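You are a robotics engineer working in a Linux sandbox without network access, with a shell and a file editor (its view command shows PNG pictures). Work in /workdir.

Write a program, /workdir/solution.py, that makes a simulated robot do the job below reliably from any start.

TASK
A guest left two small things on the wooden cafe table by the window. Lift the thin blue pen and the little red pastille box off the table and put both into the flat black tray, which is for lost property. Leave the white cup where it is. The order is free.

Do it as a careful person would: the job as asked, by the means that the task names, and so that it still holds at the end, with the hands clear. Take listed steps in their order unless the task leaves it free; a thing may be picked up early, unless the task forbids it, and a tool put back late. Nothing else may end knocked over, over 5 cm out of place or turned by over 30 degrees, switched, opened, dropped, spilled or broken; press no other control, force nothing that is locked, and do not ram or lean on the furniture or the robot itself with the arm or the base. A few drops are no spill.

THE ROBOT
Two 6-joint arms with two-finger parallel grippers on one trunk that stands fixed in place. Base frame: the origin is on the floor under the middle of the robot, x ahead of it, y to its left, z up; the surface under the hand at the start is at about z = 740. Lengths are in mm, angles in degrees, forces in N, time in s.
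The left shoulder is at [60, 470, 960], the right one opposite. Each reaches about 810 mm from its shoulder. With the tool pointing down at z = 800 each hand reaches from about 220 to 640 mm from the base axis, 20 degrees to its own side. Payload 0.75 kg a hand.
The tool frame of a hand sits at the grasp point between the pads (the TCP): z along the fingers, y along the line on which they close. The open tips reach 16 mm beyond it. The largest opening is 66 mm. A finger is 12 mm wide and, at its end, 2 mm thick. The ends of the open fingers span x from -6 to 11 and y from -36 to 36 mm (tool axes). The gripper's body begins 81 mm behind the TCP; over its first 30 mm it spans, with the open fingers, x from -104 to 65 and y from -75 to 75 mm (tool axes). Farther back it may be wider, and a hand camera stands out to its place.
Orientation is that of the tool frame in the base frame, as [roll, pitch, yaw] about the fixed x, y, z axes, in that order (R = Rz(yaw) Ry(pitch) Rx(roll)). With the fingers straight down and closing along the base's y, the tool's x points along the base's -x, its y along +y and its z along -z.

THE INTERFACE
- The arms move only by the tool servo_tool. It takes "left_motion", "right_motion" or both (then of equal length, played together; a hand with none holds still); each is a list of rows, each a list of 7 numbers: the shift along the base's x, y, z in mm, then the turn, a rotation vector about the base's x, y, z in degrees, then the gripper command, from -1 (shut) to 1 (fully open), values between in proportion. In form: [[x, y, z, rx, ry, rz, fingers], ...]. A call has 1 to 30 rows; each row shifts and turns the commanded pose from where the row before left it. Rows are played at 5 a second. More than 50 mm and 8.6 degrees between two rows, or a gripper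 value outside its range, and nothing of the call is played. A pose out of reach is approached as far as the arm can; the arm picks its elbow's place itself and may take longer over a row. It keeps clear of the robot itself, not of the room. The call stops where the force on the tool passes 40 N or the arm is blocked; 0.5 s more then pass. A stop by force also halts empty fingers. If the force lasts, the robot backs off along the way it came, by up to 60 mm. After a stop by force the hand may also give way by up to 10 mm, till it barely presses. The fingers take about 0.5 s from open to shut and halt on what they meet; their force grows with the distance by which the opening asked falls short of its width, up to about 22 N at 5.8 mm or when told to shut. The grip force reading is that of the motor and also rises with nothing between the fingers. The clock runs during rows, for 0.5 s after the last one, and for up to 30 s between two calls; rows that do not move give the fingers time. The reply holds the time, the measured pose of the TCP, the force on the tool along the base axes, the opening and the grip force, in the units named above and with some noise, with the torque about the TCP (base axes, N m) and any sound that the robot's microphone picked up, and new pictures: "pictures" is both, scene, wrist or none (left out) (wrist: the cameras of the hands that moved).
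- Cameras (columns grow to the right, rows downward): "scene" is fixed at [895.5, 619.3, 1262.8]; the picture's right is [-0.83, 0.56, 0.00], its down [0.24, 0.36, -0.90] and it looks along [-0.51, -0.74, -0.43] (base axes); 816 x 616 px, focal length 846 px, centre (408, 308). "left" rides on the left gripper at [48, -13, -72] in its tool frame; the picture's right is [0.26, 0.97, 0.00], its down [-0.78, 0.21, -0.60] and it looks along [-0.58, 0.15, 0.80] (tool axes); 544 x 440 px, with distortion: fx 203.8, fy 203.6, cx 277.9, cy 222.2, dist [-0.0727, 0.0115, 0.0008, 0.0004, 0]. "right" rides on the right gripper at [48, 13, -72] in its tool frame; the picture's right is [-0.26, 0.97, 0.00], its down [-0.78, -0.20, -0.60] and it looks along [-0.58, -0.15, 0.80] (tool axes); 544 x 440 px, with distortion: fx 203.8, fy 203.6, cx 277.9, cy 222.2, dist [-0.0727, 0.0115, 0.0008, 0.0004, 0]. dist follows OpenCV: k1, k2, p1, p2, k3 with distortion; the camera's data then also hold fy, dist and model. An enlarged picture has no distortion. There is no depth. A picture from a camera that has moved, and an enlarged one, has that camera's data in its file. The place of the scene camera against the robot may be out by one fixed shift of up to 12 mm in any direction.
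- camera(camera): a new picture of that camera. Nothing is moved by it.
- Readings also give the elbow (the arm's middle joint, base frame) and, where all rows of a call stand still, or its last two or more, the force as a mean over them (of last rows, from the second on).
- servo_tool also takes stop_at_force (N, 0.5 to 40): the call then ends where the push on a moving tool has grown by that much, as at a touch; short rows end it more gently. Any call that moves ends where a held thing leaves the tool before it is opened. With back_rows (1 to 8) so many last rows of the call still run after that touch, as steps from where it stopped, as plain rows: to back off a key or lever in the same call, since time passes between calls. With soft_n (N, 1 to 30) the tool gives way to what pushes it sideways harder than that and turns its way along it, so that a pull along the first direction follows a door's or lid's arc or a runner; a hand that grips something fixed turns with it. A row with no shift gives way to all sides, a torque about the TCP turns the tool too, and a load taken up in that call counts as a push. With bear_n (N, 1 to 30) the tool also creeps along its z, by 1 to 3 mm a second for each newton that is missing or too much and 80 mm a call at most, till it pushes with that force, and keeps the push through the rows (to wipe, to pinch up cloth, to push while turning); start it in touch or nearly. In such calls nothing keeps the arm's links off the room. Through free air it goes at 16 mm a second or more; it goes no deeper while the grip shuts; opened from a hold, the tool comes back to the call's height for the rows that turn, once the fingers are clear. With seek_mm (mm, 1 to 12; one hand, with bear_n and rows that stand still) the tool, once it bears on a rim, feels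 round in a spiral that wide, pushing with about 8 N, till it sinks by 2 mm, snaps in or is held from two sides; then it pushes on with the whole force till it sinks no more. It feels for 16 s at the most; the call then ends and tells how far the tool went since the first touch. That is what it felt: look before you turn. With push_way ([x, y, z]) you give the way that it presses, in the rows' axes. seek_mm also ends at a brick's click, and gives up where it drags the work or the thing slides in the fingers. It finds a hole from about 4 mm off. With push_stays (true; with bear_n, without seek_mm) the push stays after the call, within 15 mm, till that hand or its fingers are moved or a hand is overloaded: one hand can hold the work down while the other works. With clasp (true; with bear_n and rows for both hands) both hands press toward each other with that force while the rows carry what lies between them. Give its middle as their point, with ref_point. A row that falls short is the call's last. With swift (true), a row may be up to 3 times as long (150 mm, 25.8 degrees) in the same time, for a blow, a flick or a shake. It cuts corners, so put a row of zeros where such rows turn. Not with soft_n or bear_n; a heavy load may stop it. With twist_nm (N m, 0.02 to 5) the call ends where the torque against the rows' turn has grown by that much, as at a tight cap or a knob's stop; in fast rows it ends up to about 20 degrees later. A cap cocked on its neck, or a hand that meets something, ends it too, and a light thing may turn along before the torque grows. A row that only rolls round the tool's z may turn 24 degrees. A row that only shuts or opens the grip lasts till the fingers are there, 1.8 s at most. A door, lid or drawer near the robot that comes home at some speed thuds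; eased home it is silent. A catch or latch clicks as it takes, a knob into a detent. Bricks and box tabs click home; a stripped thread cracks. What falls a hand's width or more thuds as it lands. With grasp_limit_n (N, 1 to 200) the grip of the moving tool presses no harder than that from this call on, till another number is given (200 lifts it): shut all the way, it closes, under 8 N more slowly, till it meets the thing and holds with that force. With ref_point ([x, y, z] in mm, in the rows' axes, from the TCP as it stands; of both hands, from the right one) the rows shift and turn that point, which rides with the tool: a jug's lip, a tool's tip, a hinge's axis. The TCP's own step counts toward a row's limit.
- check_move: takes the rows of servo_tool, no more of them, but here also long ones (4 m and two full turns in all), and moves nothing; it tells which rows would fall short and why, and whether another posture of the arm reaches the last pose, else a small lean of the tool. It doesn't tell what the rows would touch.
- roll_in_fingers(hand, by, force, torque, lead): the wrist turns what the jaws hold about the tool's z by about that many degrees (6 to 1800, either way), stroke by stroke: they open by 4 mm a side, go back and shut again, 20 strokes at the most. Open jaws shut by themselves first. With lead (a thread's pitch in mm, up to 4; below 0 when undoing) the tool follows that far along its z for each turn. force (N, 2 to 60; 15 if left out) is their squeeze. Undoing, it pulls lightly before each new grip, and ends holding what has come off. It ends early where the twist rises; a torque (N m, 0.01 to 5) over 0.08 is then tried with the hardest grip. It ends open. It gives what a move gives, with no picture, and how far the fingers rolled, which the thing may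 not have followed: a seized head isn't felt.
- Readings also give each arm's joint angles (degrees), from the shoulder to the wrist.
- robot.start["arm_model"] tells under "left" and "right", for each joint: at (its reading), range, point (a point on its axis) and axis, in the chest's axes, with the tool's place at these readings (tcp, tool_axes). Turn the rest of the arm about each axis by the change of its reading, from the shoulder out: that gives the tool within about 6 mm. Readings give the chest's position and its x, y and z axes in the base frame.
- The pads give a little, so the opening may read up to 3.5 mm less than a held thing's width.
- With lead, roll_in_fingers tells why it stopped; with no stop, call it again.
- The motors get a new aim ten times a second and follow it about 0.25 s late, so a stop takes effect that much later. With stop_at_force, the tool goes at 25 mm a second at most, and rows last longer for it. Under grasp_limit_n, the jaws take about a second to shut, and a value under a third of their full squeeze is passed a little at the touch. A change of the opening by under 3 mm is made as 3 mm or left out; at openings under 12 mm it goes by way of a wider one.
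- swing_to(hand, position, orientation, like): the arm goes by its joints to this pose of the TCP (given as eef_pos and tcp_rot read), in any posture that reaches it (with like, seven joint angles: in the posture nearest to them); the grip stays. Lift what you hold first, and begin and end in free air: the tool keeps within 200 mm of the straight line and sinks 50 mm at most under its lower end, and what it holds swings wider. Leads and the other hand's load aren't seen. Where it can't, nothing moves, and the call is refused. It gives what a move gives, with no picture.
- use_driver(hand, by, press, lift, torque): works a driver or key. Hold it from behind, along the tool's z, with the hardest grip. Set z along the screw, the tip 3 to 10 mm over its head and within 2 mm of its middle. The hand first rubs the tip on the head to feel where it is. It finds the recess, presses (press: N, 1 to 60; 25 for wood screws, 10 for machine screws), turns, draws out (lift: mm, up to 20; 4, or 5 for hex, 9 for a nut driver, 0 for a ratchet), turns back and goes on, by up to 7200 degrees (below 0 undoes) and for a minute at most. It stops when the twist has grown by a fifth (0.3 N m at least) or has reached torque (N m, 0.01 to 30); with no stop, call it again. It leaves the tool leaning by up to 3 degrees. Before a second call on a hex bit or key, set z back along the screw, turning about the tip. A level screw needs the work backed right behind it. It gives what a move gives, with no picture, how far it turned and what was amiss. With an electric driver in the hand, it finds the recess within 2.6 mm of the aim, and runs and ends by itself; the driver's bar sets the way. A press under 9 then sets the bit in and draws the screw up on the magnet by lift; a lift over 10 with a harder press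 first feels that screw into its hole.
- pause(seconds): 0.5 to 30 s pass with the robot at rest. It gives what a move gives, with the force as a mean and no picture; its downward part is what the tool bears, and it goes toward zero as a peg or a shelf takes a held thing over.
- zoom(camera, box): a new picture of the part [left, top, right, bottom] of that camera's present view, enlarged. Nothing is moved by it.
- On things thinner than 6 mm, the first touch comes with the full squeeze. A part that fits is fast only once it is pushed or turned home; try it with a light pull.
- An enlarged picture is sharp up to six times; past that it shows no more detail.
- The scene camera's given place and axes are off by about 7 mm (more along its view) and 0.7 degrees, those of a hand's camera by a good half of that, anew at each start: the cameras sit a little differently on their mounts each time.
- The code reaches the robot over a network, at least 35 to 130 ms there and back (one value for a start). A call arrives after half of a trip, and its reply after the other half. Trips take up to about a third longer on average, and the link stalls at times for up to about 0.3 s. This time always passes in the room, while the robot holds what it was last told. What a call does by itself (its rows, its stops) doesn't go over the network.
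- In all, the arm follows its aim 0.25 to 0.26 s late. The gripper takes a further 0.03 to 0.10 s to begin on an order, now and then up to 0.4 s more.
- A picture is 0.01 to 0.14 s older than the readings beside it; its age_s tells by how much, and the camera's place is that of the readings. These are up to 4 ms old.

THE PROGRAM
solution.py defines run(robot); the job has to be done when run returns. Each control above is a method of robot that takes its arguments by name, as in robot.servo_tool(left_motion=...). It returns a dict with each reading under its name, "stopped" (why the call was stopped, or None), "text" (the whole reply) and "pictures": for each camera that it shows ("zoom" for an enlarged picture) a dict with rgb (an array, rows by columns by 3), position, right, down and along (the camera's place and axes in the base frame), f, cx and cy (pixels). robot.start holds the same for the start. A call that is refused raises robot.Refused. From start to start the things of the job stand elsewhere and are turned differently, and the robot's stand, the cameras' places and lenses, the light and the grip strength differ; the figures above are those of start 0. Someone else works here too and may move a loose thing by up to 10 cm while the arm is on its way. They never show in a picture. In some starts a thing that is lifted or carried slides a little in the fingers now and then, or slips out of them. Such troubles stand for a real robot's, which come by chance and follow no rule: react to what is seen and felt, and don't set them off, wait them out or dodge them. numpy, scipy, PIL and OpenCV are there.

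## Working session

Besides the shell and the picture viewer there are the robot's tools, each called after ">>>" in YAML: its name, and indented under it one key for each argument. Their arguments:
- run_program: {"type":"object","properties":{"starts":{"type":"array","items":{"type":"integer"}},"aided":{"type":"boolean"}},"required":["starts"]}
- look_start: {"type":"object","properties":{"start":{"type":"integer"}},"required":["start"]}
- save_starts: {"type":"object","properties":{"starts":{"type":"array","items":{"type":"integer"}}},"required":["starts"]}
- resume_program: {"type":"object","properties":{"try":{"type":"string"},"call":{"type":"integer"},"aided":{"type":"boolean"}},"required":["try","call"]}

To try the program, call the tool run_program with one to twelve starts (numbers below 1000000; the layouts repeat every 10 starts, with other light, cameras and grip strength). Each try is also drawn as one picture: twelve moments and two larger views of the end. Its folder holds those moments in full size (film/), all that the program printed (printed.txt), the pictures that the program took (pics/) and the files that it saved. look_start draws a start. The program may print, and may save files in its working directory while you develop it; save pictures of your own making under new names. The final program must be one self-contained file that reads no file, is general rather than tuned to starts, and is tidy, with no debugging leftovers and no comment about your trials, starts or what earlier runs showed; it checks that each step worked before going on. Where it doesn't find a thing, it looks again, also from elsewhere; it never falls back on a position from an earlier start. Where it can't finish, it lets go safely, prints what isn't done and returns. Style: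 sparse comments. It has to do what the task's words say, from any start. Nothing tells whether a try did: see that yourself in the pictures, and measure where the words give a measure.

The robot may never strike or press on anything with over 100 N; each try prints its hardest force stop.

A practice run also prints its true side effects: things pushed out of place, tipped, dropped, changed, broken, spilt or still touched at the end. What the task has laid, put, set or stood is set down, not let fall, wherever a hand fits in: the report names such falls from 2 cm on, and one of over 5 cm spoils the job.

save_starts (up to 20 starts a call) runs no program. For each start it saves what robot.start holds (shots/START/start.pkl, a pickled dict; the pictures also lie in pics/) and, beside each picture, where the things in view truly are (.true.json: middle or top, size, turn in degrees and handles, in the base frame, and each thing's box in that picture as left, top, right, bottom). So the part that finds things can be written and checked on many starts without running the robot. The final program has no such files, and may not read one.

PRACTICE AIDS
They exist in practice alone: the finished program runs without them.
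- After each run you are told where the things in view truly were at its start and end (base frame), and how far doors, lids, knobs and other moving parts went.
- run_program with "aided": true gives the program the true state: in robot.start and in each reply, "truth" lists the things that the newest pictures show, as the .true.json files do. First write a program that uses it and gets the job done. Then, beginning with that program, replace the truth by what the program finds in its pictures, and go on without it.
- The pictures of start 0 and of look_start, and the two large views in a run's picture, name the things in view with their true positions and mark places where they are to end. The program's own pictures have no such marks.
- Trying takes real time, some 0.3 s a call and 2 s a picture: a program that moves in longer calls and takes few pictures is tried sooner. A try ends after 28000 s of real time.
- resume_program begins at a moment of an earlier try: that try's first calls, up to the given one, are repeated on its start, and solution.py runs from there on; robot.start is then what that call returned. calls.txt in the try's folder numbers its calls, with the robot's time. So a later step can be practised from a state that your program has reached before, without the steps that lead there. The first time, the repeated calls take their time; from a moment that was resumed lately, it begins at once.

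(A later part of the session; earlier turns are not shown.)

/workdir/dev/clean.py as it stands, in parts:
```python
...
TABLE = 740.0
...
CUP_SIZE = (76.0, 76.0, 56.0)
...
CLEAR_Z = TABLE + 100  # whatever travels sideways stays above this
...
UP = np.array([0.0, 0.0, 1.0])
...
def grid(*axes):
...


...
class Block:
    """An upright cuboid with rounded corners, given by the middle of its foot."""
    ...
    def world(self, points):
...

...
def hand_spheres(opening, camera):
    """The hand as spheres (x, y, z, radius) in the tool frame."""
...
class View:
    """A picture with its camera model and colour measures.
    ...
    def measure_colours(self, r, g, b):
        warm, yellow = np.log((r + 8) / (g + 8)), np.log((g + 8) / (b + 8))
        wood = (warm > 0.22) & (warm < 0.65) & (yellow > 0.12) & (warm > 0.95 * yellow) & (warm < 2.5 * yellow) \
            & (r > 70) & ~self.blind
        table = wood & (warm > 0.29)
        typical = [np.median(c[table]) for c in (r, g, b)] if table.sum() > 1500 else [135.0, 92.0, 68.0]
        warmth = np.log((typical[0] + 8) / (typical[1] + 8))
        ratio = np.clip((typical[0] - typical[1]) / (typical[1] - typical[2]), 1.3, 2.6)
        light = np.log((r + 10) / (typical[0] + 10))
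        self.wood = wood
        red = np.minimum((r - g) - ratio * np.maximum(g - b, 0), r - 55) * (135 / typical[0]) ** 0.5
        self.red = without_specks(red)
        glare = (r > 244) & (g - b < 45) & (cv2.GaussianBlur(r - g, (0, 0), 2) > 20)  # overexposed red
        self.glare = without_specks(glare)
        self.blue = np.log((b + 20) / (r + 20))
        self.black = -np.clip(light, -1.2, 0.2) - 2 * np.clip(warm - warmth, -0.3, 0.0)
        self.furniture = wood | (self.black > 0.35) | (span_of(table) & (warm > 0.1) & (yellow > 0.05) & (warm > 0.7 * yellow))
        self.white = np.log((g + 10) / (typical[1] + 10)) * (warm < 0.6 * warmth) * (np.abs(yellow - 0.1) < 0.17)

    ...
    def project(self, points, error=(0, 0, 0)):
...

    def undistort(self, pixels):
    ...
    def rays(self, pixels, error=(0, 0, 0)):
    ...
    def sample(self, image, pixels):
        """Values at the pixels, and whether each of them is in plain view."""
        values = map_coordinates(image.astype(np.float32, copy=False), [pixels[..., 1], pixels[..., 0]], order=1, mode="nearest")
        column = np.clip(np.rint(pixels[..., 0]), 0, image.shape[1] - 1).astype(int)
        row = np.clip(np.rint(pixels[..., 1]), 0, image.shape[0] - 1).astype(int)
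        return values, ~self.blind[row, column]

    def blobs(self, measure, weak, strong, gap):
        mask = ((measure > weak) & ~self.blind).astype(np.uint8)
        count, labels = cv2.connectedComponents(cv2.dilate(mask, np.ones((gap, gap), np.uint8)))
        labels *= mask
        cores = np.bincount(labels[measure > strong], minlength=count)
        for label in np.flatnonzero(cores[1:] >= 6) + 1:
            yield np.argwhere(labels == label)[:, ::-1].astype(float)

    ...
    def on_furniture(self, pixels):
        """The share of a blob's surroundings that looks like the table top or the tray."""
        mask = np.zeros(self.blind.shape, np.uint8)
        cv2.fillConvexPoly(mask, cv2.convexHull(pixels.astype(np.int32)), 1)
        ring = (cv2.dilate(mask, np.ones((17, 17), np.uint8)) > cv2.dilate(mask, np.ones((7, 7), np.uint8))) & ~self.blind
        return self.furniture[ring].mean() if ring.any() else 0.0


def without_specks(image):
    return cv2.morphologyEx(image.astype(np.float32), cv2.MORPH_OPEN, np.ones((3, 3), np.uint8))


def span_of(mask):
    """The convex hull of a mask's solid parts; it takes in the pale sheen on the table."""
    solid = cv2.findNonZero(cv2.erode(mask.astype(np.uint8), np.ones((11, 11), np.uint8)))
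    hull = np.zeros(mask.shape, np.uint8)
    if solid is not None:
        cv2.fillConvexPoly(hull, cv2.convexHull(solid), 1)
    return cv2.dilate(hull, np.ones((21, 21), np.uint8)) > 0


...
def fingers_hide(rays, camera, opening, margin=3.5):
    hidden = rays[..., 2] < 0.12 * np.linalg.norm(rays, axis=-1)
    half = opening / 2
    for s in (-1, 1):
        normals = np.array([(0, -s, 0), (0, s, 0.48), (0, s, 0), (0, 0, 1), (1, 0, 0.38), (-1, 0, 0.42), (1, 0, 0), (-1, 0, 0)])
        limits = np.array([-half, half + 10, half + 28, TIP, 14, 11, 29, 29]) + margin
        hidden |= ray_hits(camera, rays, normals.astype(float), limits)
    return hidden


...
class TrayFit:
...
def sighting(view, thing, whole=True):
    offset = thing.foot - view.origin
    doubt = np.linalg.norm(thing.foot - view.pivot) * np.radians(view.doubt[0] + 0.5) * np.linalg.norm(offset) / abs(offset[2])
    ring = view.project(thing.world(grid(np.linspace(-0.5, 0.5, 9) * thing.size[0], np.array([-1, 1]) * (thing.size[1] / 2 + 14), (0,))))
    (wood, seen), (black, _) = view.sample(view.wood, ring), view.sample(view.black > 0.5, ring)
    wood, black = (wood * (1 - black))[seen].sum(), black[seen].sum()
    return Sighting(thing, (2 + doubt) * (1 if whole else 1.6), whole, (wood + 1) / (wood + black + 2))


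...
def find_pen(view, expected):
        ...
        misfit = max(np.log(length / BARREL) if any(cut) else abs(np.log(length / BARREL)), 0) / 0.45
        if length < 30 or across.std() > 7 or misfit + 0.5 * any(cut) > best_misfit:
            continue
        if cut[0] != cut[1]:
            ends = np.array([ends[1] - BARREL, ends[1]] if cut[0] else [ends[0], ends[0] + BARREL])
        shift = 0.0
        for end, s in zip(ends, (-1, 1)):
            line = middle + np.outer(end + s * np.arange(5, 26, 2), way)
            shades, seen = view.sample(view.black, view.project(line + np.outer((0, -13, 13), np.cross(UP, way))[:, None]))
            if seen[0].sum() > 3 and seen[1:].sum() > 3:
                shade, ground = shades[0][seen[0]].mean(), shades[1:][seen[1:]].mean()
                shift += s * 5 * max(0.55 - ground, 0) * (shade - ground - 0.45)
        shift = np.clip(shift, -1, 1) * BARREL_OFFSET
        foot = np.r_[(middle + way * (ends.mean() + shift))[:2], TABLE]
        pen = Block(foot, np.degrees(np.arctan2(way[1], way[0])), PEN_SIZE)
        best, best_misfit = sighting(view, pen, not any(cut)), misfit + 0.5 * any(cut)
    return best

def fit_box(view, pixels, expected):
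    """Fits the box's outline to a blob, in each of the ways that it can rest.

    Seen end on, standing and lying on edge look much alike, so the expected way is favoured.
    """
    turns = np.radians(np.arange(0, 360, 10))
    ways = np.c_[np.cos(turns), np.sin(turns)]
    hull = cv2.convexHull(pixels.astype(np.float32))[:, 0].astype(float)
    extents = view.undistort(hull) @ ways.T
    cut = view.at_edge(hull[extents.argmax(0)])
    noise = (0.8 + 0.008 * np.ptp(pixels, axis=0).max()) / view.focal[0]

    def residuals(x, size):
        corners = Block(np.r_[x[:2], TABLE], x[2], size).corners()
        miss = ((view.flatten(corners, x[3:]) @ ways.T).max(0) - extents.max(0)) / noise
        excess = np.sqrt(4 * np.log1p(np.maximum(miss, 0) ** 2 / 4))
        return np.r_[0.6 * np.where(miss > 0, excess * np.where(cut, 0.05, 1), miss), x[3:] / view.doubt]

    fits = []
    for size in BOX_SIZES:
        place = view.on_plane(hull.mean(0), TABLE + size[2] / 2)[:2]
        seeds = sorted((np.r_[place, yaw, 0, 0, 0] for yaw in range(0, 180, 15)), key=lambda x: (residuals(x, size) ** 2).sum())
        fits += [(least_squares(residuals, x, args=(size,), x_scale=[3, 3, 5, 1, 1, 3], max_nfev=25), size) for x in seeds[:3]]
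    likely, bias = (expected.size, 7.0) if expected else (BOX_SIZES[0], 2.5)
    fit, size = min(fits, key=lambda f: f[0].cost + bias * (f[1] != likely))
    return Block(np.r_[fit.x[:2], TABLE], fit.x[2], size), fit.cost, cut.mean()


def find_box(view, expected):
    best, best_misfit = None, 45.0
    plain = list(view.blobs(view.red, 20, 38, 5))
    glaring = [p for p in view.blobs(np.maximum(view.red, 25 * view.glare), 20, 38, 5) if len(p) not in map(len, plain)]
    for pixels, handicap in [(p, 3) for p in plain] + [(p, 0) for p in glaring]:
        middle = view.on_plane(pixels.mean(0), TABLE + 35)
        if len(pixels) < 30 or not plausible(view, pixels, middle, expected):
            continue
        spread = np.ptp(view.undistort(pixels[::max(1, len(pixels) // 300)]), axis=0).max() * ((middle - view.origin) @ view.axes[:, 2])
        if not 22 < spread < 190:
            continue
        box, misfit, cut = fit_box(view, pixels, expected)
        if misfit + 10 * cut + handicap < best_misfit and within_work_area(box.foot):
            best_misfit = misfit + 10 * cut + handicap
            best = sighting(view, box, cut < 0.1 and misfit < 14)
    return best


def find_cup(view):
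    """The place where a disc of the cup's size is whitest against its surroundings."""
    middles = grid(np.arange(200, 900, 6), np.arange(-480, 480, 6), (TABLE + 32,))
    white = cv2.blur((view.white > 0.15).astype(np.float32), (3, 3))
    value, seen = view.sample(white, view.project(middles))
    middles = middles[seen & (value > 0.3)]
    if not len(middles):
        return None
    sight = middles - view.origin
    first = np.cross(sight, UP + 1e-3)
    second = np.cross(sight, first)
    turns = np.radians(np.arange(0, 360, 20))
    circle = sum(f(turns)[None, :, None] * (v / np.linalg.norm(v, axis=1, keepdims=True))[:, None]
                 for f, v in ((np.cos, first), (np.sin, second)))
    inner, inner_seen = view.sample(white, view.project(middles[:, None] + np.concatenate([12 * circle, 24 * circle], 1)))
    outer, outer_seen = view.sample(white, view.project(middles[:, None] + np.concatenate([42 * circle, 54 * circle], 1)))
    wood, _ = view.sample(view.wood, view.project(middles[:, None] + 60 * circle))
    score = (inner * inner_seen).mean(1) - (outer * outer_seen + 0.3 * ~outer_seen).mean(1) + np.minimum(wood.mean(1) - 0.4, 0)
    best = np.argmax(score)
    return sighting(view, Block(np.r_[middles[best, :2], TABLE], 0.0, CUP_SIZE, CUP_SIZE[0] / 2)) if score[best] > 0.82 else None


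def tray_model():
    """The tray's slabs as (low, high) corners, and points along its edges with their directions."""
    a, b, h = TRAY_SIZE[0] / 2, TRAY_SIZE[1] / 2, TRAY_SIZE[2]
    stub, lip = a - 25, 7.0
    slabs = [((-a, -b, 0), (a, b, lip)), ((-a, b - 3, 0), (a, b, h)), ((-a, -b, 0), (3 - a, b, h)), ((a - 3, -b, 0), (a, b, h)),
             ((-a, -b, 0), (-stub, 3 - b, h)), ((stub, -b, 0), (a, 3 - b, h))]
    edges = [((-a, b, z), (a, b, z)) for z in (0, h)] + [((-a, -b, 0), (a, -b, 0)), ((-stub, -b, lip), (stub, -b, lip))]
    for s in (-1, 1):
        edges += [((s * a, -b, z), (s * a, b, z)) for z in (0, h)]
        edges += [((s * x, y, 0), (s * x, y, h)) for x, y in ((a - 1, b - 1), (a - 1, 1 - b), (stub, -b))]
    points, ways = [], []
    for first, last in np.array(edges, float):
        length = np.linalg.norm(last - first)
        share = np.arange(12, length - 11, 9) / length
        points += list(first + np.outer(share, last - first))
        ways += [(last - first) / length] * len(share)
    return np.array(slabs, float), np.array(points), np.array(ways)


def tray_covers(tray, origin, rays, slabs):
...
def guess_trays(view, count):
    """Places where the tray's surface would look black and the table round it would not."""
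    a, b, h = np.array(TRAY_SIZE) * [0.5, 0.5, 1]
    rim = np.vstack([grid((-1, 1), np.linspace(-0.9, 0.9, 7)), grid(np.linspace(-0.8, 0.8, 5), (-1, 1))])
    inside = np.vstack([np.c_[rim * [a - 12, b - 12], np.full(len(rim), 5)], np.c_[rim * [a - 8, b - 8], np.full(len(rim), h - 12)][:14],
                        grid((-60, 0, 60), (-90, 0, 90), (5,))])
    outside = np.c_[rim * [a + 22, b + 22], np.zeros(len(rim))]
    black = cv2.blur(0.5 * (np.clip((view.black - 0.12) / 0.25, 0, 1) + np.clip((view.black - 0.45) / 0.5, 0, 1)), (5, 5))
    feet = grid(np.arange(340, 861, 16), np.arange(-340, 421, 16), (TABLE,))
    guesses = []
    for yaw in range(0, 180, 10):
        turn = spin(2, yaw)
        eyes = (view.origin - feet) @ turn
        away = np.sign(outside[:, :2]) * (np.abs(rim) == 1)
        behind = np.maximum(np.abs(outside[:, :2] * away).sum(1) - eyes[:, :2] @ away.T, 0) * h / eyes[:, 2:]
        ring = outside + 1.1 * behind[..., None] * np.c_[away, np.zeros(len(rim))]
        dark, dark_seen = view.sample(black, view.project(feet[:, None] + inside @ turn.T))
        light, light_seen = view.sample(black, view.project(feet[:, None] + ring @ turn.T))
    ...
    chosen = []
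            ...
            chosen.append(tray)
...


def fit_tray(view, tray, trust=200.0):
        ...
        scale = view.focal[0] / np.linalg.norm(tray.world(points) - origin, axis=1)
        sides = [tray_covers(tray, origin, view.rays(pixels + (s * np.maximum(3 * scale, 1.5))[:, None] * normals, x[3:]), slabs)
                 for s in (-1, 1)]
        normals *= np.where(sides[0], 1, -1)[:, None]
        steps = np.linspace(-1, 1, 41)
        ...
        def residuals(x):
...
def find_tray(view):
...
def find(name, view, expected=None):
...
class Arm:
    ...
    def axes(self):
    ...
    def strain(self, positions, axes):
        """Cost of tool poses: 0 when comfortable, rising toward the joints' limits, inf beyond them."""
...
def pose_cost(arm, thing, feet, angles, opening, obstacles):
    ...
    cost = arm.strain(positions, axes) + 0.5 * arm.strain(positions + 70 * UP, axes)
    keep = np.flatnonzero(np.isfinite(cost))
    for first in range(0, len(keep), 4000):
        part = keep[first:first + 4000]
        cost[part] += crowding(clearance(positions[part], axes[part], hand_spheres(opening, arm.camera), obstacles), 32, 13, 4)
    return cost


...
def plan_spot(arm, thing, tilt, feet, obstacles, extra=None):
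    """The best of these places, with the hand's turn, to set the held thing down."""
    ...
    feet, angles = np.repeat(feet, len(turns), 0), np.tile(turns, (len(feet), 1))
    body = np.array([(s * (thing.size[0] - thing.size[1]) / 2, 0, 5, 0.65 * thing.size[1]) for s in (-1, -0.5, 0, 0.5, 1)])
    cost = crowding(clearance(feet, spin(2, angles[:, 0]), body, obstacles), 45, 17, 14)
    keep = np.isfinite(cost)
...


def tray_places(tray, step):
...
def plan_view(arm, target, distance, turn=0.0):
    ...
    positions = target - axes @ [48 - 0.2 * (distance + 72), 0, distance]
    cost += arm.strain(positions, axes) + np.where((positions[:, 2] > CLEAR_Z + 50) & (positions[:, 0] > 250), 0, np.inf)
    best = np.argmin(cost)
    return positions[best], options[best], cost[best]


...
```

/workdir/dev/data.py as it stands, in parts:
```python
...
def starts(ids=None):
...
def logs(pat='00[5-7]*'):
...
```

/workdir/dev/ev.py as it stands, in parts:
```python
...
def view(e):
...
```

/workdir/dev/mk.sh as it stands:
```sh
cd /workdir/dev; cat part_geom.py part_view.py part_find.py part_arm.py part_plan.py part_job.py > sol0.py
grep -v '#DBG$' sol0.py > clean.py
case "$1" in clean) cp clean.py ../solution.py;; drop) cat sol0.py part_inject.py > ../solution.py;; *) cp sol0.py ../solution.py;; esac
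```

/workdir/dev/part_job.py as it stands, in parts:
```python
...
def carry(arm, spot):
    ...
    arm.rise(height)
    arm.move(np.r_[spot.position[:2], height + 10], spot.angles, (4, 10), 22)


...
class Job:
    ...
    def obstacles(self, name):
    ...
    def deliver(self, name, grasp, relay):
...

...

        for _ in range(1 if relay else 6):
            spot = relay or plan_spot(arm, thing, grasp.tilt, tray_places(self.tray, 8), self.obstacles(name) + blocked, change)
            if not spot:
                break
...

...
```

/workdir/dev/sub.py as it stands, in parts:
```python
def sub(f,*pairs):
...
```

```bash
cd /workdir/dev; cp clean.py before.py; python3 - <<'E'
from sub import sub
sub('part_view.py',
('''        self.furniture = wood | (self.black > 0.35) | (span_of(table) & (warm > 0.1) & (yellow > 0.05) & (warm > 0.7 * yellow))
''','''        sheen = span_of(table) & (warm > 0.1) & (yellow > 0.05) & (warm > 0.7 * yellow)
        self.furniture = wood | sheen | (self.black > 0.35)
'''),
('''    """The convex hull of a mask's solid parts; it takes in the pale sheen on the table."""''','''    """The convex hull of a mask's solid parts."""'''),
('''        values = map_coordinates(image.astype(np.float32, copy=False), [pixels[..., 1], pixels[..., 0]], order=1, mode="nearest")
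''','''        image = image.astype(np.float32, copy=False)
        values = map_coordinates(image, [pixels[..., 1], pixels[..., 0]], order=1, mode="nearest")
'''),
('''        ring = (cv2.dilate(mask, np.ones((17, 17), np.uint8)) > cv2.dilate(mask, np.ones((7, 7), np.uint8))) & ~self.blind
''','''        ring = (cv2.dilate(mask, square(17)) > cv2.dilate(mask, square(7))) & ~self.blind
'''),
('np.ones((gap, gap), np.uint8)','square(gap)'),('np.ones((3, 3), np.uint8)','square(3)'),('np.ones((11, 11), np.uint8)','square(11)'),('np.ones((21, 21), np.uint8)','square(21)'),
('''def without_specks(''','''def square(side):
    return np.ones((side, side), np.uint8)


def without_specks('''),
('''        normals = np.array([(0, -s, 0), (0, s, 0.48), (0, s, 0), (0, 0, 1), (1, 0, 0.38), (-1, 0, 0.42), (1, 0, 0), (-1, 0, 0)])
''','''        normals = np.array([(0, -s, 0), (0, s, 0.48), (0, s, 0), (0, 0, 1),
                            (1, 0, 0.38), (-1, 0, 0.42), (1, 0, 0), (-1, 0, 0)])
'''),('normals.astype(float)','normals'))
sub('part_find.py',
('''    doubt = np.linalg.norm(thing.foot - view.pivot) * np.radians(view.doubt[0] + 0.5) * np.linalg.norm(offset) / abs(offset[2])
    ring = view.project(thing.world(grid(np.linspace(-0.5, 0.5, 9) * thing.size[0], np.array([-1, 1]) * (thing.size[1] / 2 + 14), (0,))))
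''','''    slant = np.linalg.norm(offset) / abs(offset[2])
    doubt = np.linalg.norm(thing.foot - view.pivot) * np.radians(view.doubt[0] + 0.5) * slant
    length, beside = thing.size[0], thing.size[1] / 2 + 14
    ring = view.project(thing.world(grid(np.linspace(-0.5, 0.5, 9) * length, (-beside, beside), (0,))))
'''),
('''            shades, seen = view.sample(view.black, view.project(line + np.outer((0, -13, 13), np.cross(UP, way))[:, None]))
''','''            lanes = line + np.outer((0, -13, 13), np.cross(UP, way))[:, None]
            shades, seen = view.sample(view.black, view.project(lanes))
'''),
('''        seeds = sorted((np.r_[place, yaw, 0, 0, 0] for yaw in range(0, 180, 15)), key=lambda x: (residuals(x, size) ** 2).sum())
        fits += [(least_squares(residuals, x, args=(size,), x_scale=[3, 3, 5, 1, 1, 3], max_nfev=25), size) for x in seeds[:3]]
''','''        seeds = [np.r_[place, yaw, 0, 0, 0] for yaw in range(0, 180, 15)]
        for seed in sorted(seeds, key=lambda x: (residuals(x, size) ** 2).sum())[:3]:
            fits.append((least_squares(residuals, seed, args=(size,), x_scale=[3, 3, 5, 1, 1, 3], max_nfev=25), size))
'''),
('''        spread = np.ptp(view.undistort(pixels[::max(1, len(pixels) // 300)]), axis=0).max() * ((middle - view.origin) @ view.axes[:, 2])
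''','''        depth = (middle - view.origin) @ view.axes[:, 2]
        spread = np.ptp(view.undistort(pixels[::max(1, len(pixels) // 300)]), axis=0).max() * depth
'''),
('''    inner, inner_seen = view.sample(white, view.project(middles[:, None] + np.concatenate([12 * circle, 24 * circle], 1)))
    outer, outer_seen = view.sample(white, view.project(middles[:, None] + np.concatenate([42 * circle, 54 * circle], 1)))
    wood, _ = view.sample(view.wood, view.project(middles[:, None] + 60 * circle))
    score = (inner * inner_seen).mean(1) - (outer * outer_seen + 0.3 * ~outer_seen).mean(1) + np.minimum(wood.mean(1) - 0.4, 0)
''','''
    def rings(image, *radii):
        return view.sample(image, view.project(middles[:, None] + np.concatenate([r * circle for r in radii], 1)))

    (inner, inner_seen), (outer, outer_seen) = rings(white, 12, 24), rings(white, 42, 54)
    score = (inner * inner_seen).mean(1) - (outer * outer_seen + 0.3 * ~outer_seen).mean(1)
    score += np.minimum(rings(view.wood, 60)[0].mean(1) - 0.4, 0)
'''),
('''    return sighting(view, Block(np.r_[middles[best, :2], TABLE], 0.0, CUP_SIZE, CUP_SIZE[0] / 2)) if score[best] > 0.82 else None
''','''    cup = Block(np.r_[middles[best, :2], TABLE], 0.0, CUP_SIZE, CUP_SIZE[0] / 2)
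    return sighting(view, cup) if score[best] > 0.82 else None
'''),
('''    slabs = [((-a, -b, 0), (a, b, lip)), ((-a, b - 3, 0), (a, b, h)), ((-a, -b, 0), (3 - a, b, h)), ((a - 3, -b, 0), (a, b, h)),
''','''    slabs = [((-a, -b, 0), (a, b, lip)), ((-a, b - 3, 0), (a, b, h)),
             ((-a, -b, 0), (3 - a, b, h)), ((a - 3, -b, 0), (a, b, h)),
'''),
('''    edges = [((-a, b, z), (a, b, z)) for z in (0, h)] + [((-a, -b, 0), (a, -b, 0)), ((-stub, -b, lip), (stub, -b, lip))]
''','''    edges = [((-a, b, z), (a, b, z)) for z in (0, h)]
    edges += [((-a, -b, 0), (a, -b, 0)), ((-stub, -b, lip), (stub, -b, lip))]
'''),
('''    inside = np.vstack([np.c_[rim * [a - 12, b - 12], np.full(len(rim), 5)], np.c_[rim * [a - 8, b - 8], np.full(len(rim), h - 12)][:14],
''','''    inside = np.vstack([np.c_[rim * [a - 12, b - 12], np.full(len(rim), 5)],
                        np.c_[rim * [a - 8, b - 8], np.full(len(rim), h - 12)][:14],
'''),
('''    black = cv2.blur(0.5 * (np.clip((view.black - 0.12) / 0.25, 0, 1) + np.clip((view.black - 0.45) / 0.5, 0, 1)), (5, 5))
''','''    black = 0.5 * (np.clip((view.black - 0.12) / 0.25, 0, 1) + np.clip((view.black - 0.45) / 0.5, 0, 1))
    black = cv2.blur(black, (5, 5))
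'''),
('''        sides = [tray_covers(tray, origin, view.rays(pixels + (s * np.maximum(3 * scale, 1.5))[:, None] * normals, x[3:]), slabs)
                 for s in (-1, 1)]
''','''        aside = np.maximum(3 * scale, 1.5)[:, None] * normals
        sides = [tray_covers(tray, origin, view.rays(pixels + s * aside, x[3:]), slabs) for s in (-1, 1)]
'''))
sub('part_plan.py',
('''    keep = np.flatnonzero(np.isfinite(cost))
''','''    keep, spheres = np.flatnonzero(np.isfinite(cost)), hand_spheres(opening, arm.camera)
'''),
('''axes[part], hand_spheres(opening, arm.camera), obstacles)''','''axes[part], spheres, obstacles)'''),
('''    body = np.array([(s * (thing.size[0] - thing.size[1]) / 2, 0, 5, 0.65 * thing.size[1]) for s in (-1, -0.5, 0, 0.5, 1)])
''','''    length, width = thing.size[:2]
    body = np.array([(s * (length - width) / 2, 0, 5, 0.65 * width) for s in (-1, -0.5, 0, 0.5, 1)])
'''),
('''    cost += arm.strain(positions, axes) + np.where((positions[:, 2] > CLEAR_Z + 50) & (positions[:, 0] > 250), 0, np.inf)
''','''    clear = (positions[:, 2] > CLEAR_Z + 50) & (positions[:, 0] > 250)
    cost += np.where(clear, arm.strain(positions, axes), np.inf)
'''))
sub('part_job.py',
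('''            spot = relay or plan_spot(arm, thing, grasp.tilt, tray_places(self.tray, 8), self.obstacles(name) + blocked, change)
''','''            obstacles = self.obstacles(name) + blocked
            spot = relay or plan_spot(arm, thing, grasp.tilt, tray_places(self.tray, 8), obstacles, change)
'''))
E
sh mk.sh clean; awk 'length>120{print NR": "$0}' ../solution.py
cat > t_same.py <<'E'
import before as A, clean as B, types, numpy as np
from data import *
bad=0;n=0
for e in list(starts([0,4,105,118]))+list(logs('021_start216'))[:25]:
    h=None
    if e['side']!='scene': h=types.SimpleNamespace(position=e['pos'],axes=e['axes'],width=e['width'],camera=(e['pic']['position']-e['pos'])@e['axes'])
    va,vb=A.View(e['pic'],h),B.View(e['pic'],h)
    for k in A.LOOSE:
        a,b=A.find(k,va),B.find(k,vb); n+=1
        if bool(a)!=bool(b) or a and not(np.allclose(a.thing.foot,b.thing.foot) and np.isclose(a.doubt,b.doubt) and np.isclose(a.on_wood,b.on_wood)): bad+=1; print(e['name'],k,a,b)
    if e['tag']=='start' and not h:
        a,b=A.find_tray(va),B.find_tray(vb); assert np.allclose(a.tray.foot,b.tray.foot,atol=.01),(a,b)
print(bad,n)
E
python3 t_same.py; sed -n '/^# -* the job/,$p' ../solution.py
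```

```text
0 111
# ---------------------------------------------------------------- the job

def carry(arm, spot):
    height = travel_height(spot.thing, spot.angles)
    arm.rise(height)
    arm.move(np.r_[spot.position[:2], height + 10], spot.angles, (4, 10), 22)


def set_down(arm, spot):
    """Lowers the held thing till it rests. Tells whether it got down to the spot."""
    arm.touch_down(spot.position, 12)
    if arm.position[2] > spot.position[2] + (25 if is_low(spot.thing) else 40):
        return False
    arm.ease_off(lift=True)
    arm.release(openings(spot.thing)[1])
    return True


def put_back(arm, origin):
    """Lets go where the thing was taken or, failing that, on whatever is below the hand."""
    with suppress(Trouble):
        carry(arm, origin)
    arm.touch_down(np.r_[arm.position[:2], origin.position[2]], 12)
    arm.ease_off(lift=True)
    arm.release(openings(origin.thing)[1])


class Job:
    def __init__(self, robot):
        self.robot = robot
        self.arms = [Arm(robot, side) for side in ("left", "right")]
        self.seen = {}
        self.tray = None
        self.watched = None  # the tray as the fixed camera sees it
        self.places = None  # where there is table to set things on
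        self.tried = []
        self.fallen = set()
        self.missing = list(THINGS)

    def look(self, arm=None):
        camera = arm.side if arm else "scene"
        reply = self.robot.camera(camera=camera)
        return View(reply["pictures"][camera], arm, self.watched.error if self.watched and not arm else None)

    def note(self, view):
        """Takes over whatever the picture shows better than it is known, or elsewhere."""
        found = {name: find(name, view) for name in LOOSE}
        for name, new in found.items():
            old = self.seen.get(name)
            if new and (not old or new.doubt < old.doubt or new.whole and new.doubt < 35 and
                        np.hypot(*(new.thing.foot - old.thing.foot)[:2]) > new.doubt + old.doubt + 20):
                self.seen[name] = new
        return found

    def make_room(self, arm):
        for other in self.arms:
            rest = np.array([340.0, np.sign(other.shoulder[1]) * 320, TABLE + 280])
            if other is not arm and np.linalg.norm(other.position - rest) > 40:
                other.travel(rest, (0, 0, 0))

    def look_at(self, target, distance, turn=0.0):
        plans = [(arm, *plan_view(arm, target, distance, turn)) for arm in self.arms]
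        arm, position, angles, cost = min(plans, key=lambda p: p[3] + np.linalg.norm(p[0].position - p[1]) / 1000)
        if not np.isfinite(cost):
            return None
        self.make_room(arm)
        arm.rise(HOVER_Z)
        arm.opening = OPEN
        arm.travel(position, angles)
        return self.look(arm)

    def sweep(self, hints):
        """Hand pictures of the likely places, then of the whole table."""
        places = [(hint, 280, turn) for turn in (0, 55) for hint in hints]
        places += [(place, 380, 0) for place in grid((380, 620), (-200, 200, 0), (TABLE,))]
        for place in places:
            view = self.look_at(*place)
            if view:
                yield view

    def search(self, name):
        hints = [s.thing.foot for s in (self.seen.pop(name, None), find(name, self.look())) if s]
        for view in self.sweep(hints):
            found = self.note(view)[name]
            if found and not found.whole:
                closer = self.look_at(found.thing.foot, 250)
                found = closer and self.note(closer)[name] or found
            if found:
                self.seen[name] = found
                return
        raise Trouble(f"the {name} is not to be seen")

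    def tray_moved(self):
        """Follows the tray with the fixed camera."""
        if not self.watched:
            return False
        view = self.look()
        kept, anew = fit_tray(view, self.watched.tray, 25.0), find_tray(view)
        fit = anew if anew.share > kept.share + 0.12 else kept
        if fit.share < 0.5 or not fit.tray.differs(self.watched.tray, 15, 4):
            return False
        self.tray = self.watched.tray = fit.tray
        return True

    def tray_corrected(self, arm):
        """Measures the tray against the hand that hovers over it. Tells whether that changed anything."""
        fit = fit_tray(self.look(arm), self.tray, 20.0)
        if fit.share < 0.23 or not fit.tray.differs(self.tray, 6, 3):
            return False
        self.tray = fit.tray
        return True

    def survey(self):
        pictures = self.robot.start["pictures"]
        scene = View(pictures["scene"])
        for arm in self.arms:
            self.note(View(pictures[arm.side], arm))
        fit = find_tray(scene)
        if fit.share > 0.5:
            self.watched = fit
        else:
            fit = next((f for f in map(find_tray, self.sweep([fit.tray.foot])) if f.share > 0.65), None)
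        if not fit:
            raise Trouble("the tray is not to be seen")
        self.tray = fit.tray
        for name in LOOSE:
            if name not in self.seen or self.seen[name].doubt > 45:
                self.attempt(self.search, name)
        self.places = table_places(scene, [s.thing for s in self.seen.values()], self.tray)

    def obstacles(self, name):
        return [ROBOT_SHELF] + tray_walls(self.tray) + [s.thing for other, s in self.seen.items() if other != name]

    def in_tray(self, name):
        seen = self.seen[name]
        inset = self.tray.inset(seen.thing.corners()).min()
        return inset > 25 and seen.on_wood < 0.8 or inset > -25 and seen.on_wood < 0.3

    def done(self, name):
        return name in self.seen and name not in self.fallen and self.in_tray(name)

    def plan(self, name):
        """A grasp, and a spot on the table if the thing had better be set down and taken anew on its way."""
        thing, obstacles = self.seen[name].thing, self.obstacles(name)
        grasps = plan_grasps(self.arms, thing, obstacles, [g for at, g in self.tried if not at.differs(thing, 25, 15)])
        grasp, relay = plan_direct(grasps, thing, self.tray, obstacles), None
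        if not grasp or grasp.cost > 3.5:
            first, spot = plan_relay(grasps, self.arms, thing, self.tray, self.places, obstacles)
            if first and (not grasp or first.cost + 2.5 < grasp.cost):
                grasp, relay = first, spot
        if not grasp:
            raise Trouble("no hand can take it there")
        self.tried.append((thing, grasp))
        return grasp, relay

    def line_up(self, name, grasp):
        """Brings the open fingers over the thing by sight. Tells whether all still lies as it was planned for."""
        arm, planned = grasp.arm, self.seen[name].thing
        position, angles = grasp.pose(planned)
        least_room = min(grasp.room(planned, self.obstacles(name)) - 15, 0)
        self.make_room(arm)
        arm.rise(HOVER_Z)
        arm.opening = openings(planned)[0]
        arm.travel(position - tool_axes(angles) @ [10, 0, 125], angles)
        view = self.look(arm)
        self.note(view)
        found, before = find(name, view, planned), None
        for _ in range(6):
            if not found:
                arm.rise(HOVER_Z)
                self.search(name)
                return False
            self.seen[name] = found
            if found.thing.differs(planned, 35, 15) or grasp.room(found.thing, self.obstacles(name)) < least_room:
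                return False
            position, angles = grasp.pose(found.thing)
            position += spin(2, angles[0]) @ [-0.011 * max(grasp.tilt, 0), 0, 1] * (45 if is_low(planned) else 65)
            miss = (arm.position - position) @ spin(2, angles[0])
            if before and not found.thing.differs(before, 7, 5) and abs(miss[0]) < 10 and abs(miss[1]) < 4:
                return True
            arm.move(position, angles, (3, 8), 15)
            found, before = find(name, self.look(arm), planned), found.thing
        return False

    def take(self, name, grasp):
        arm, thing = grasp.arm, self.seen[name].thing
        position, angles = grasp.pose(thing)
        touched = arm.touch_down(position, 18 if is_low(thing) else 0)
        if arm.position[2] > position[2] + 14:
            raise Trouble("the fingers met something on their way down")
        if touched:
            arm.ease_off(lift=False)
        found = find(name, self.look(arm), thing)
        if found and (found.whole or abs(wrap(found.thing.yaw - thing.yaw, 180)) < 12):
            miss = (grasp.pose(replace(thing, foot=found.thing.foot))[0] - arm.position) @ spin(2, angles[0])
            if abs(miss[0]) > 28 or abs(miss[1]) > 11 or found.whole and found.thing.size[2] < thing.size[2]:
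                self.seen[name] = found
                raise Trouble("it is not between the fingers")
        if not arm.grip(thing.size[1], PEN_GRIP if is_pen(thing) else BOX_GRIP):
            arm.release(openings(thing)[0])
            raise Trouble("the grip missed")

    def deliver(self, name, grasp, relay):
        arm, thing = grasp.arm, self.seen[name].thing
        spot, blocked, measured = relay, [], bool(relay)

        def change(feet, angles):
            if not spot:
                return 0.0
            return np.linalg.norm(feet - spot.thing.foot, axis=1) / 100 + np.abs(angles[:, 0] - spot.angles[0]) / 60

        for _ in range(1 if relay else 6):
            obstacles = self.obstacles(name) + blocked
            spot = relay or plan_spot(arm, thing, grasp.tilt, tray_places(self.tray, 8), obstacles, change)
            if not spot:
                break
            carry(arm, spot)
            if self.tray_moved():
                measured = False
            elif not measured and self.tray_corrected(arm):
                measured = True
            elif set_down(arm, spot):
                self.seen[name] = Sighting(spot.thing, 15.0)
                return
            else:
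                blocked.append(replace(spot.thing, size=(30.0, 30.0, 30.0)))
        raise Trouble("there is no clear place to set it down")

    def transfer(self, name):
        """One go at getting the thing into the tray, or a stage nearer to it."""
        self.tray_moved()
        grasp, relay = self.plan(name)
        if not self.line_up(name, grasp):
            return
        arm, thing = grasp.arm, self.seen[name].thing
        self.take(name, grasp)
        self.tried.clear()
        try:
            try:
                self.deliver(name, grasp, relay)
            finally:
                if arm.held_width:
                    put_back(arm, Spot(thing, grasp.pose(thing)[1]))
        except Dropped:
            self.fallen.add(name)
            self.seen[name] = Sighting(replace(thing, foot=np.r_[arm.position[:2], TABLE]), 60.0)
            raise Trouble("it slipped out of the fingers") from None
        self.fallen.discard(name)
        arm.rise(HOVER_Z + 25)
        found = find(name, self.look(arm), thing)
        if found and found.whole:
            self.seen[name] = found

    def put_away(self, name):
        """What has fallen into the tray is taken up again too, to be set down properly."""
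        known, troubles = name in self.seen, 0
        for _ in range(10):
            if not known:
                self.search(name)
            if self.done(name) or troubles > 3:
                return
            known = self.attempt(self.transfer, name)
            troubles += not known

    def check(self):
        """Looks the tray over from above and tells what is not in it."""
        self.tray_moved()
        inside = [s.thing.foot for name, s in self.seen.items() if name in THINGS and self.tray.inset(s.thing.foot) > 0]
        view = self.look_at(np.mean(inside or [self.tray.foot], axis=0), 280)
        for name in THINGS:
            found = view and find(name, view)
            if found and found.whole:
                self.seen[name] = found
            else:
                self.attempt(self.search, name)
        return [name for name in THINGS if not self.done(name)]

    def attempt(self, step, *args):
        try:
            step(*args)
        except (Trouble, self.robot.Refused) as trouble:
            print(*args, trouble, sep=": ")
            return False
        return True

    def work(self):
        self.survey()
        for _ in range(3):
            for name in self.missing:
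                self.attempt(self.put_away, name)
            self.missing = self.check()
            if not self.missing:
                return

    def withdraw(self):
        for arm in self.arms:
            arm.rise(HOVER_Z)


def run(robot):
    job = Job(robot)
    job.attempt(job.work)
    job.attempt(job.withdraw)
    for name in job.missing:
        print(f"Not done: the {name} has not been set down in the tray.")
    if not job.missing:
        print("The pen and the pastille box are in the tray.")
```

>>> run_program:
  starts: [1000,1001,1002,1003,1004,1005,1006,1007,1008,1009,2011,2015]

```text
start 1000: the program ran to its end; ended at 245 s after 212 calls; force stops 0; side effects: none; picture: runs/025_start1000/film.png
truly, at the start (base frame, mm): pen middle [328.0, 65.0, 745.0], turned 36.0 degrees; letter tray middle [626.0, 52.0, 772.0], turned 173.0 degrees; rosehip pastille box middle [502.0, -175.0, 777.0], turned 103.0 degrees; espresso cup middle [526.0, -271.0, 768.0], turned -90.0 degrees
truly, at the end (base frame, mm): pen middle [644.0, 141.0, 749.0], turned 146.0 degrees; letter tray middle [626.0, 52.0, 772.0], turned 173.0 degrees; rosehip pastille box middle [595.0, 98.0, 781.0], turned 160.0 degrees; espresso cup middle [526.0, -271.0, 768.0], turned -90.0 degrees
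The pen and the pastille box are in the tray.

start 1001: the program ran to its end; ended at 176 s after 154 calls; force stops 0; side effects: none; picture: runs/025_start1001/film.png
truly, at the start (base frame, mm): pen middle [363.0, 272.0, 745.0], turned 19.0 degrees; letter tray middle [687.0, 120.0, 772.0], turned 2.0 degrees; rosehip pastille box middle [313.0, -34.0, 777.0], turned -116.0 degrees; espresso cup middle [470.0, -175.0, 768.0], turned -90.0 degrees
truly, at the end (base frame, mm): pen middle [684.0, 218.0, 749.0], turned 147.0 degrees; letter tray middle [687.0, 120.0, 772.0], turned 2.0 degrees; rosehip pastille box middle [635.0, 164.0, 781.0], turned -11.0 degrees; espresso cup middle [470.0, -175.0, 768.0], turned -90.0 degrees
The pen and the pastille box are in the tray.

start 1002: the program ran to its end; ended at 179 s after 161 calls; force stops 0; side effects: none; picture: runs/025_start1002/film.png
truly, at the start (base frame, mm): pen middle [292.0, 250.0, 745.0], turned 37.0 degrees; letter tray middle [548.0, 163.0, 772.0], turned -5.0 degrees; rosehip pastille box middle [357.0, 28.0, 777.0], turned -153.0 degrees; espresso cup middle [470.0, -232.0, 768.0], turned -90.0 degrees
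truly, at the end (base frame, mm): pen middle [554.0, 229.0, 748.0], turned -36.0 degrees; letter tray middle [548.0, 163.0, 772.0], turned -5.0 degrees; rosehip pastille box middle [511.0, 168.0, 781.0], turned -36.0 degrees; espresso cup middle [470.0, -232.0, 768.0], turned -90.0 degrees
The pen and the pastille box are in the tray.

start 1003: the program ran to its end; ended at 189 s after 165 calls; force stops 1, the hardest at 40 N; side effects: none; picture: runs/025_start1003/film.png
truly, at the start (base frame, mm): pen middle [311.0, 179.0, 745.0], turned -110.0 degrees; letter tray middle [619.0, 124.0, 772.0], turned 5.0 degrees; rosehip pastille box middle [421.0, -74.0, 777.0], turned 91.0 degrees; espresso cup middle [426.0, -171.0, 768.0], turned -90.0 degrees
truly, at the end (base frame, mm): pen middle [603.0, 180.0, 749.0], turned 41.0 degrees; letter tray middle [619.0, 124.0, 772.0], turned 5.0 degrees; rosehip pastille box middle [606.0, 92.0, 781.0], turned 131.0 degrees; espresso cup middle [426.0, -171.0, 768.0], turned -90.0 degrees
The pen and the pastille box are in the tray.

start 1004: the program ran to its end; ended at 225 s after 197 calls; force stops 0; side effects: none; picture: runs/025_start1004/film.png
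truly, at the start (base frame, mm): pen middle [287.0, 145.0, 745.0], turned -77.0 degrees; letter tray middle [628.0, 100.0, 772.0], turned 12.0 degrees; rosehip pastille box middle [333.0, -189.0, 777.0], turned -171.0 degrees; espresso cup middle [520.0, -251.0, 768.0], turned -90.0 degrees
truly, at the end (base frame, mm): pen middle [635.0, 169.0, 748.0], turned 69.0 degrees; letter tray middle [627.0, 100.0, 772.0], turned 12.0 degrees; rosehip pastille box middle [563.0, 186.0, 781.0], turned 20.0 degrees; espresso cup middle [520.0, -251.0, 768.0], turned -90.0 degrees
The pen and the pastille box are in the tray.

start 1005: the program ran to its end; ended at 230 s after 201 calls; force stops 1, the hardest at 40 N; side effects: none; picture: runs/025_start1005/film.png
truly, at the start (base frame, mm): pen middle [314.0, 168.0, 745.0], turned -6.0 degrees; letter tray middle [706.0, 176.0, 772.0], turned -92.0 degrees; rosehip pastille box middle [469.0, -64.0, 777.0], turned -163.0 degrees; espresso cup middle [520.0, -157.0, 768.0], turned -90.0 degrees
truly, at the end (base frame, mm): pen middle [663.0, 185.0, 748.0], turned 35.0 degrees; letter tray middle [705.0, 177.0, 772.0], turned -92.0 degrees; rosehip pastille box middle [605.0, 232.0, 781.0], turned 6.0 degrees; espresso cup middle [520.0, -157.0, 768.0], turned -90.0 degrees
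The pen and the pastille box are in the tray.

start 1006: the program ran to its end; ended at 234 s after 191 calls; force stops 0; side effects: none; picture: runs/025_start1006/film.png
truly, at the start (base frame, mm): pen middle [266.0, 65.0, 745.0], turned -12.0 degrees; letter tray middle [591.0, 137.0, 772.0], turned -9.0 degrees; rosehip pastille box middle [399.0, -54.0, 777.0], turned -73.0 degrees; espresso cup middle [483.0, -271.0, 768.0], turned -90.0 degrees
truly, at the end (base frame, mm): pen middle [551.0, 157.0, 749.0], turned 85.0 degrees; letter tray middle [591.0, 137.0, 772.0], turned -9.0 degrees; rosehip pastille box middle [622.0, 205.0, 781.0], turned -20.0 degrees; espresso cup middle [483.0, -271.0, 768.0], turned -90.0 degrees
The pen and the pastille box are in the tray.

start 1007: the program ran to its end; ended at 184 s after 151 calls; force stops 2, the hardest at 40 N; side effects: none; picture: runs/025_start1007/film.png
truly, at the start (base frame, mm): pen middle [292.0, 102.0, 745.0], turned -110.0 degrees; letter tray middle [571.0, 14.0, 772.0], turned 128.0 degrees; rosehip pastille box middle [318.0, -232.0, 777.0], turned 142.0 degrees; espresso cup middle [414.0, -271.0, 768.0], turned -90.0 degrees
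truly, at the end (base frame, mm): pen middle [499.0, -44.0, 749.0], turned -32.0 degrees; letter tray middle [572.0, 15.0, 772.0], turned 128.0 degrees; rosehip pastille box middle [524.0, 25.0, 781.0], turned -124.0 degrees; espresso cup middle [414.0, -271.0, 768.0], turned -90.0 degrees
The pen and the pastille box are in the tray.

start 1008: the program ran to its end; ended at 214 s after 166 calls; force stops 0; side effects: none; picture: runs/025_start1008/film.png
truly, at the start (base frame, mm): pen middle [358.0, 274.0, 745.0], turned -89.0 degrees; letter tray middle [720.0, 224.0, 772.0], turned 149.0 degrees; rosehip pastille box middle [320.0, -49.0, 777.0], turned 176.0 degrees; espresso cup middle [547.0, -121.0, 768.0], turned -90.0 degrees
truly, at the end (base frame, mm): pen middle [689.0, 123.0, 748.0], turned -12.0 degrees; letter tray middle [721.0, 226.0, 772.0], turned 149.0 degrees; rosehip pastille box middle [648.0, 204.0, 781.0], turned 153.0 degrees; espresso cup middle [547.0, -121.0, 768.0], turned -90.0 degrees
pen: the grip missed
The pen and the pastille box are in the tray.

start 1009: the program ran to its end; ended at 179 s after 157 calls; force stops 1, the hardest at 40 N; side effects: none; picture: runs/025_start1009/film.png
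truly, at the start (base frame, mm): pen middle [281.0, 57.0, 745.0], turned -127.0 degrees; letter tray middle [571.0, 34.0, 772.0], turned 162.0 degrees; rosehip pastille box middle [401.0, -215.0, 777.0], turned -177.0 degrees; espresso cup middle [471.0, -271.0, 768.0], turned -90.0 degrees
truly, at the end (base frame, mm): pen middle [588.0, 84.0, 749.0], turned 20.0 degrees; letter tray middle [570.0, 34.0, 772.0], turned 162.0 degrees; rosehip pastille box middle [505.0, -42.0, 781.0], turned -115.0 degrees; espresso cup middle [471.0, -271.0, 768.0], turned -90.0 degrees
The pen and the pastille box are in the tray.

start 2011: the program ran to its end; ended at 206 s after 162 calls; force stops 0; side effects: none; picture: runs/025_start2011/film.png
truly, at the start (base frame, mm): pen middle [363.0, 272.0, 745.0], turned 19.0 degrees; letter tray middle [687.0, 120.0, 772.0], turned 2.0 degrees; rosehip pastille box middle [313.0, -34.0, 777.0], turned -116.0 degrees; espresso cup middle [470.0, -175.0, 768.0], turned -90.0 degrees
truly, at the end (base frame, mm): pen middle [668.0, 240.0, 748.0], turned -25.0 degrees; letter tray middle [686.0, 128.0, 772.0], turned 2.0 degrees; rosehip pastille box middle [648.0, 177.0, 781.0], turned -25.0 degrees; espresso cup middle [470.0, -175.0, 768.0], turned -90.0 degrees
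The pen and the pastille box are in the tray.

start 2015: the program ran to its end; ended at 235 s after 200 calls; force stops 1, the hardest at 40 N; side effects: none; picture: runs/025_start2015/film.png
truly, at the start (base frame, mm): pen middle [314.0, 168.0, 745.0], turned -6.0 degrees; letter tray middle [706.0, 176.0, 772.0], turned -92.0 degrees; rosehip pastille box middle [469.0, -64.0, 777.0], turned -163.0 degrees; espresso cup middle [520.0, -157.0, 768.0], turned -90.0 degrees
truly, at the end (base frame, mm): pen middle [686.0, 120.0, 749.0], turned 33.0 degrees; letter tray middle [703.0, 178.0, 772.0], turned -93.0 degrees; rosehip pastille box middle [621.0, 245.0, 781.0], turned 20.0 degrees; espresso cup middle [520.0, -157.0, 768.0], turned -90.0 degrees
The pen and the pastille box are in the tray.
```

```bash
cd /workdir; cmp solution.py dev/clean.py && cmp solution.py runs/025_start1008/solution.py && echo same; ls runs/025_start1008/film; python3 - <<'E'
import numpy as np, cv2, glob
R={1000:((644,141,146),(626,52,173),(595,98,160)),1001:((684,218,147),(687,120,2),(635,164,-11)),1002:((554,229,-36),(548,163,-5),(511,168,-36)),
1003:((603,180,41),(619,124,5),(606,92,131)),1004:((635,169,69),(627,100,12),(563,186,20)),1005:((663,185,35),(705,177,-92),(605,232,6)),
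1006:((551,157,85),(591,137,-9),(622,205,-20)),1007:((499,-44,-32),(572,15,128),(524,25,-124)),1008:((689,123,-12),(721,226,149),(648,204,153)),
1009:((588,84,20),(570,34,162),(505,-42,-115)),2011:((668,240,-25),(686,128,2),(648,177,-25)),2015:((686,120,33),(703,178,-93),(621,245,20))}
rot=lambda a:np.array([[np.cos(np.radians(a)),-np.sin(np.radians(a))],[np.sin(np.radians(a)),np.cos(np.radians(a))]])
C=np.array([[1,1],[1,-1],[-1,1],[-1,-1]])/2
ims=[]
for s,(p,t,b) in R.items():
    m=[(np.array([255,345])/2-np.abs(((C*z)@rot(o[2]).T+o[:2]-np.array(t[:2]))@rot(t[2]))).min() for o,z in((p,(142,12)),(b,(48,22)))]
    print(s,'least margin to the tray outline: pen %.0f box %.0f'%tuple(m))
    im=cv2.imread(f'runs/025_start{s}/film.png')[600:,55:585]; im=cv2.resize(im,(424,320),interpolation=cv2.INTER_AREA); cv2.putText(im,str(s),(5,22),0,.7,(0,255,255),2); ims.append(im)
cv2.imwrite('dev/m1.png',np.vstack([np.hstack(ims[i:i+4]) for i in (0,4,8)]))
E
```

```text
same
00_0s.png
01_17s.png
02_34s.png
03_48s.png
04_67s.png
05_84s.png
06_105s.png
07_124s.png
08_145s.png
09_176s.png
10_199s.png
11_214s.png
1000 least margin to the tray outline: pen 44 box 65
1001 least margin to the tray outline: pen 29 box 51
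1002 least margin to the tray outline: pen 63 box 64
1003 least margin to the tray outline: pen 55 box 89
1004 least margin to the tray outline: pen 44 box 57
1005 least margin to the tray outline: pen 70 box 45
1006 least margin to the tray outline: pen 74 box 82
1007 least margin to the tray outline: pen 49 box 72
1008 least margin to the tray outline: pen 33 box 52
1009 least margin to the tray outline: pen 66 box 55
2011 least margin to the tray outline: pen 22 box 65
2015 least margin to the tray outline: pen 22 box 45
```

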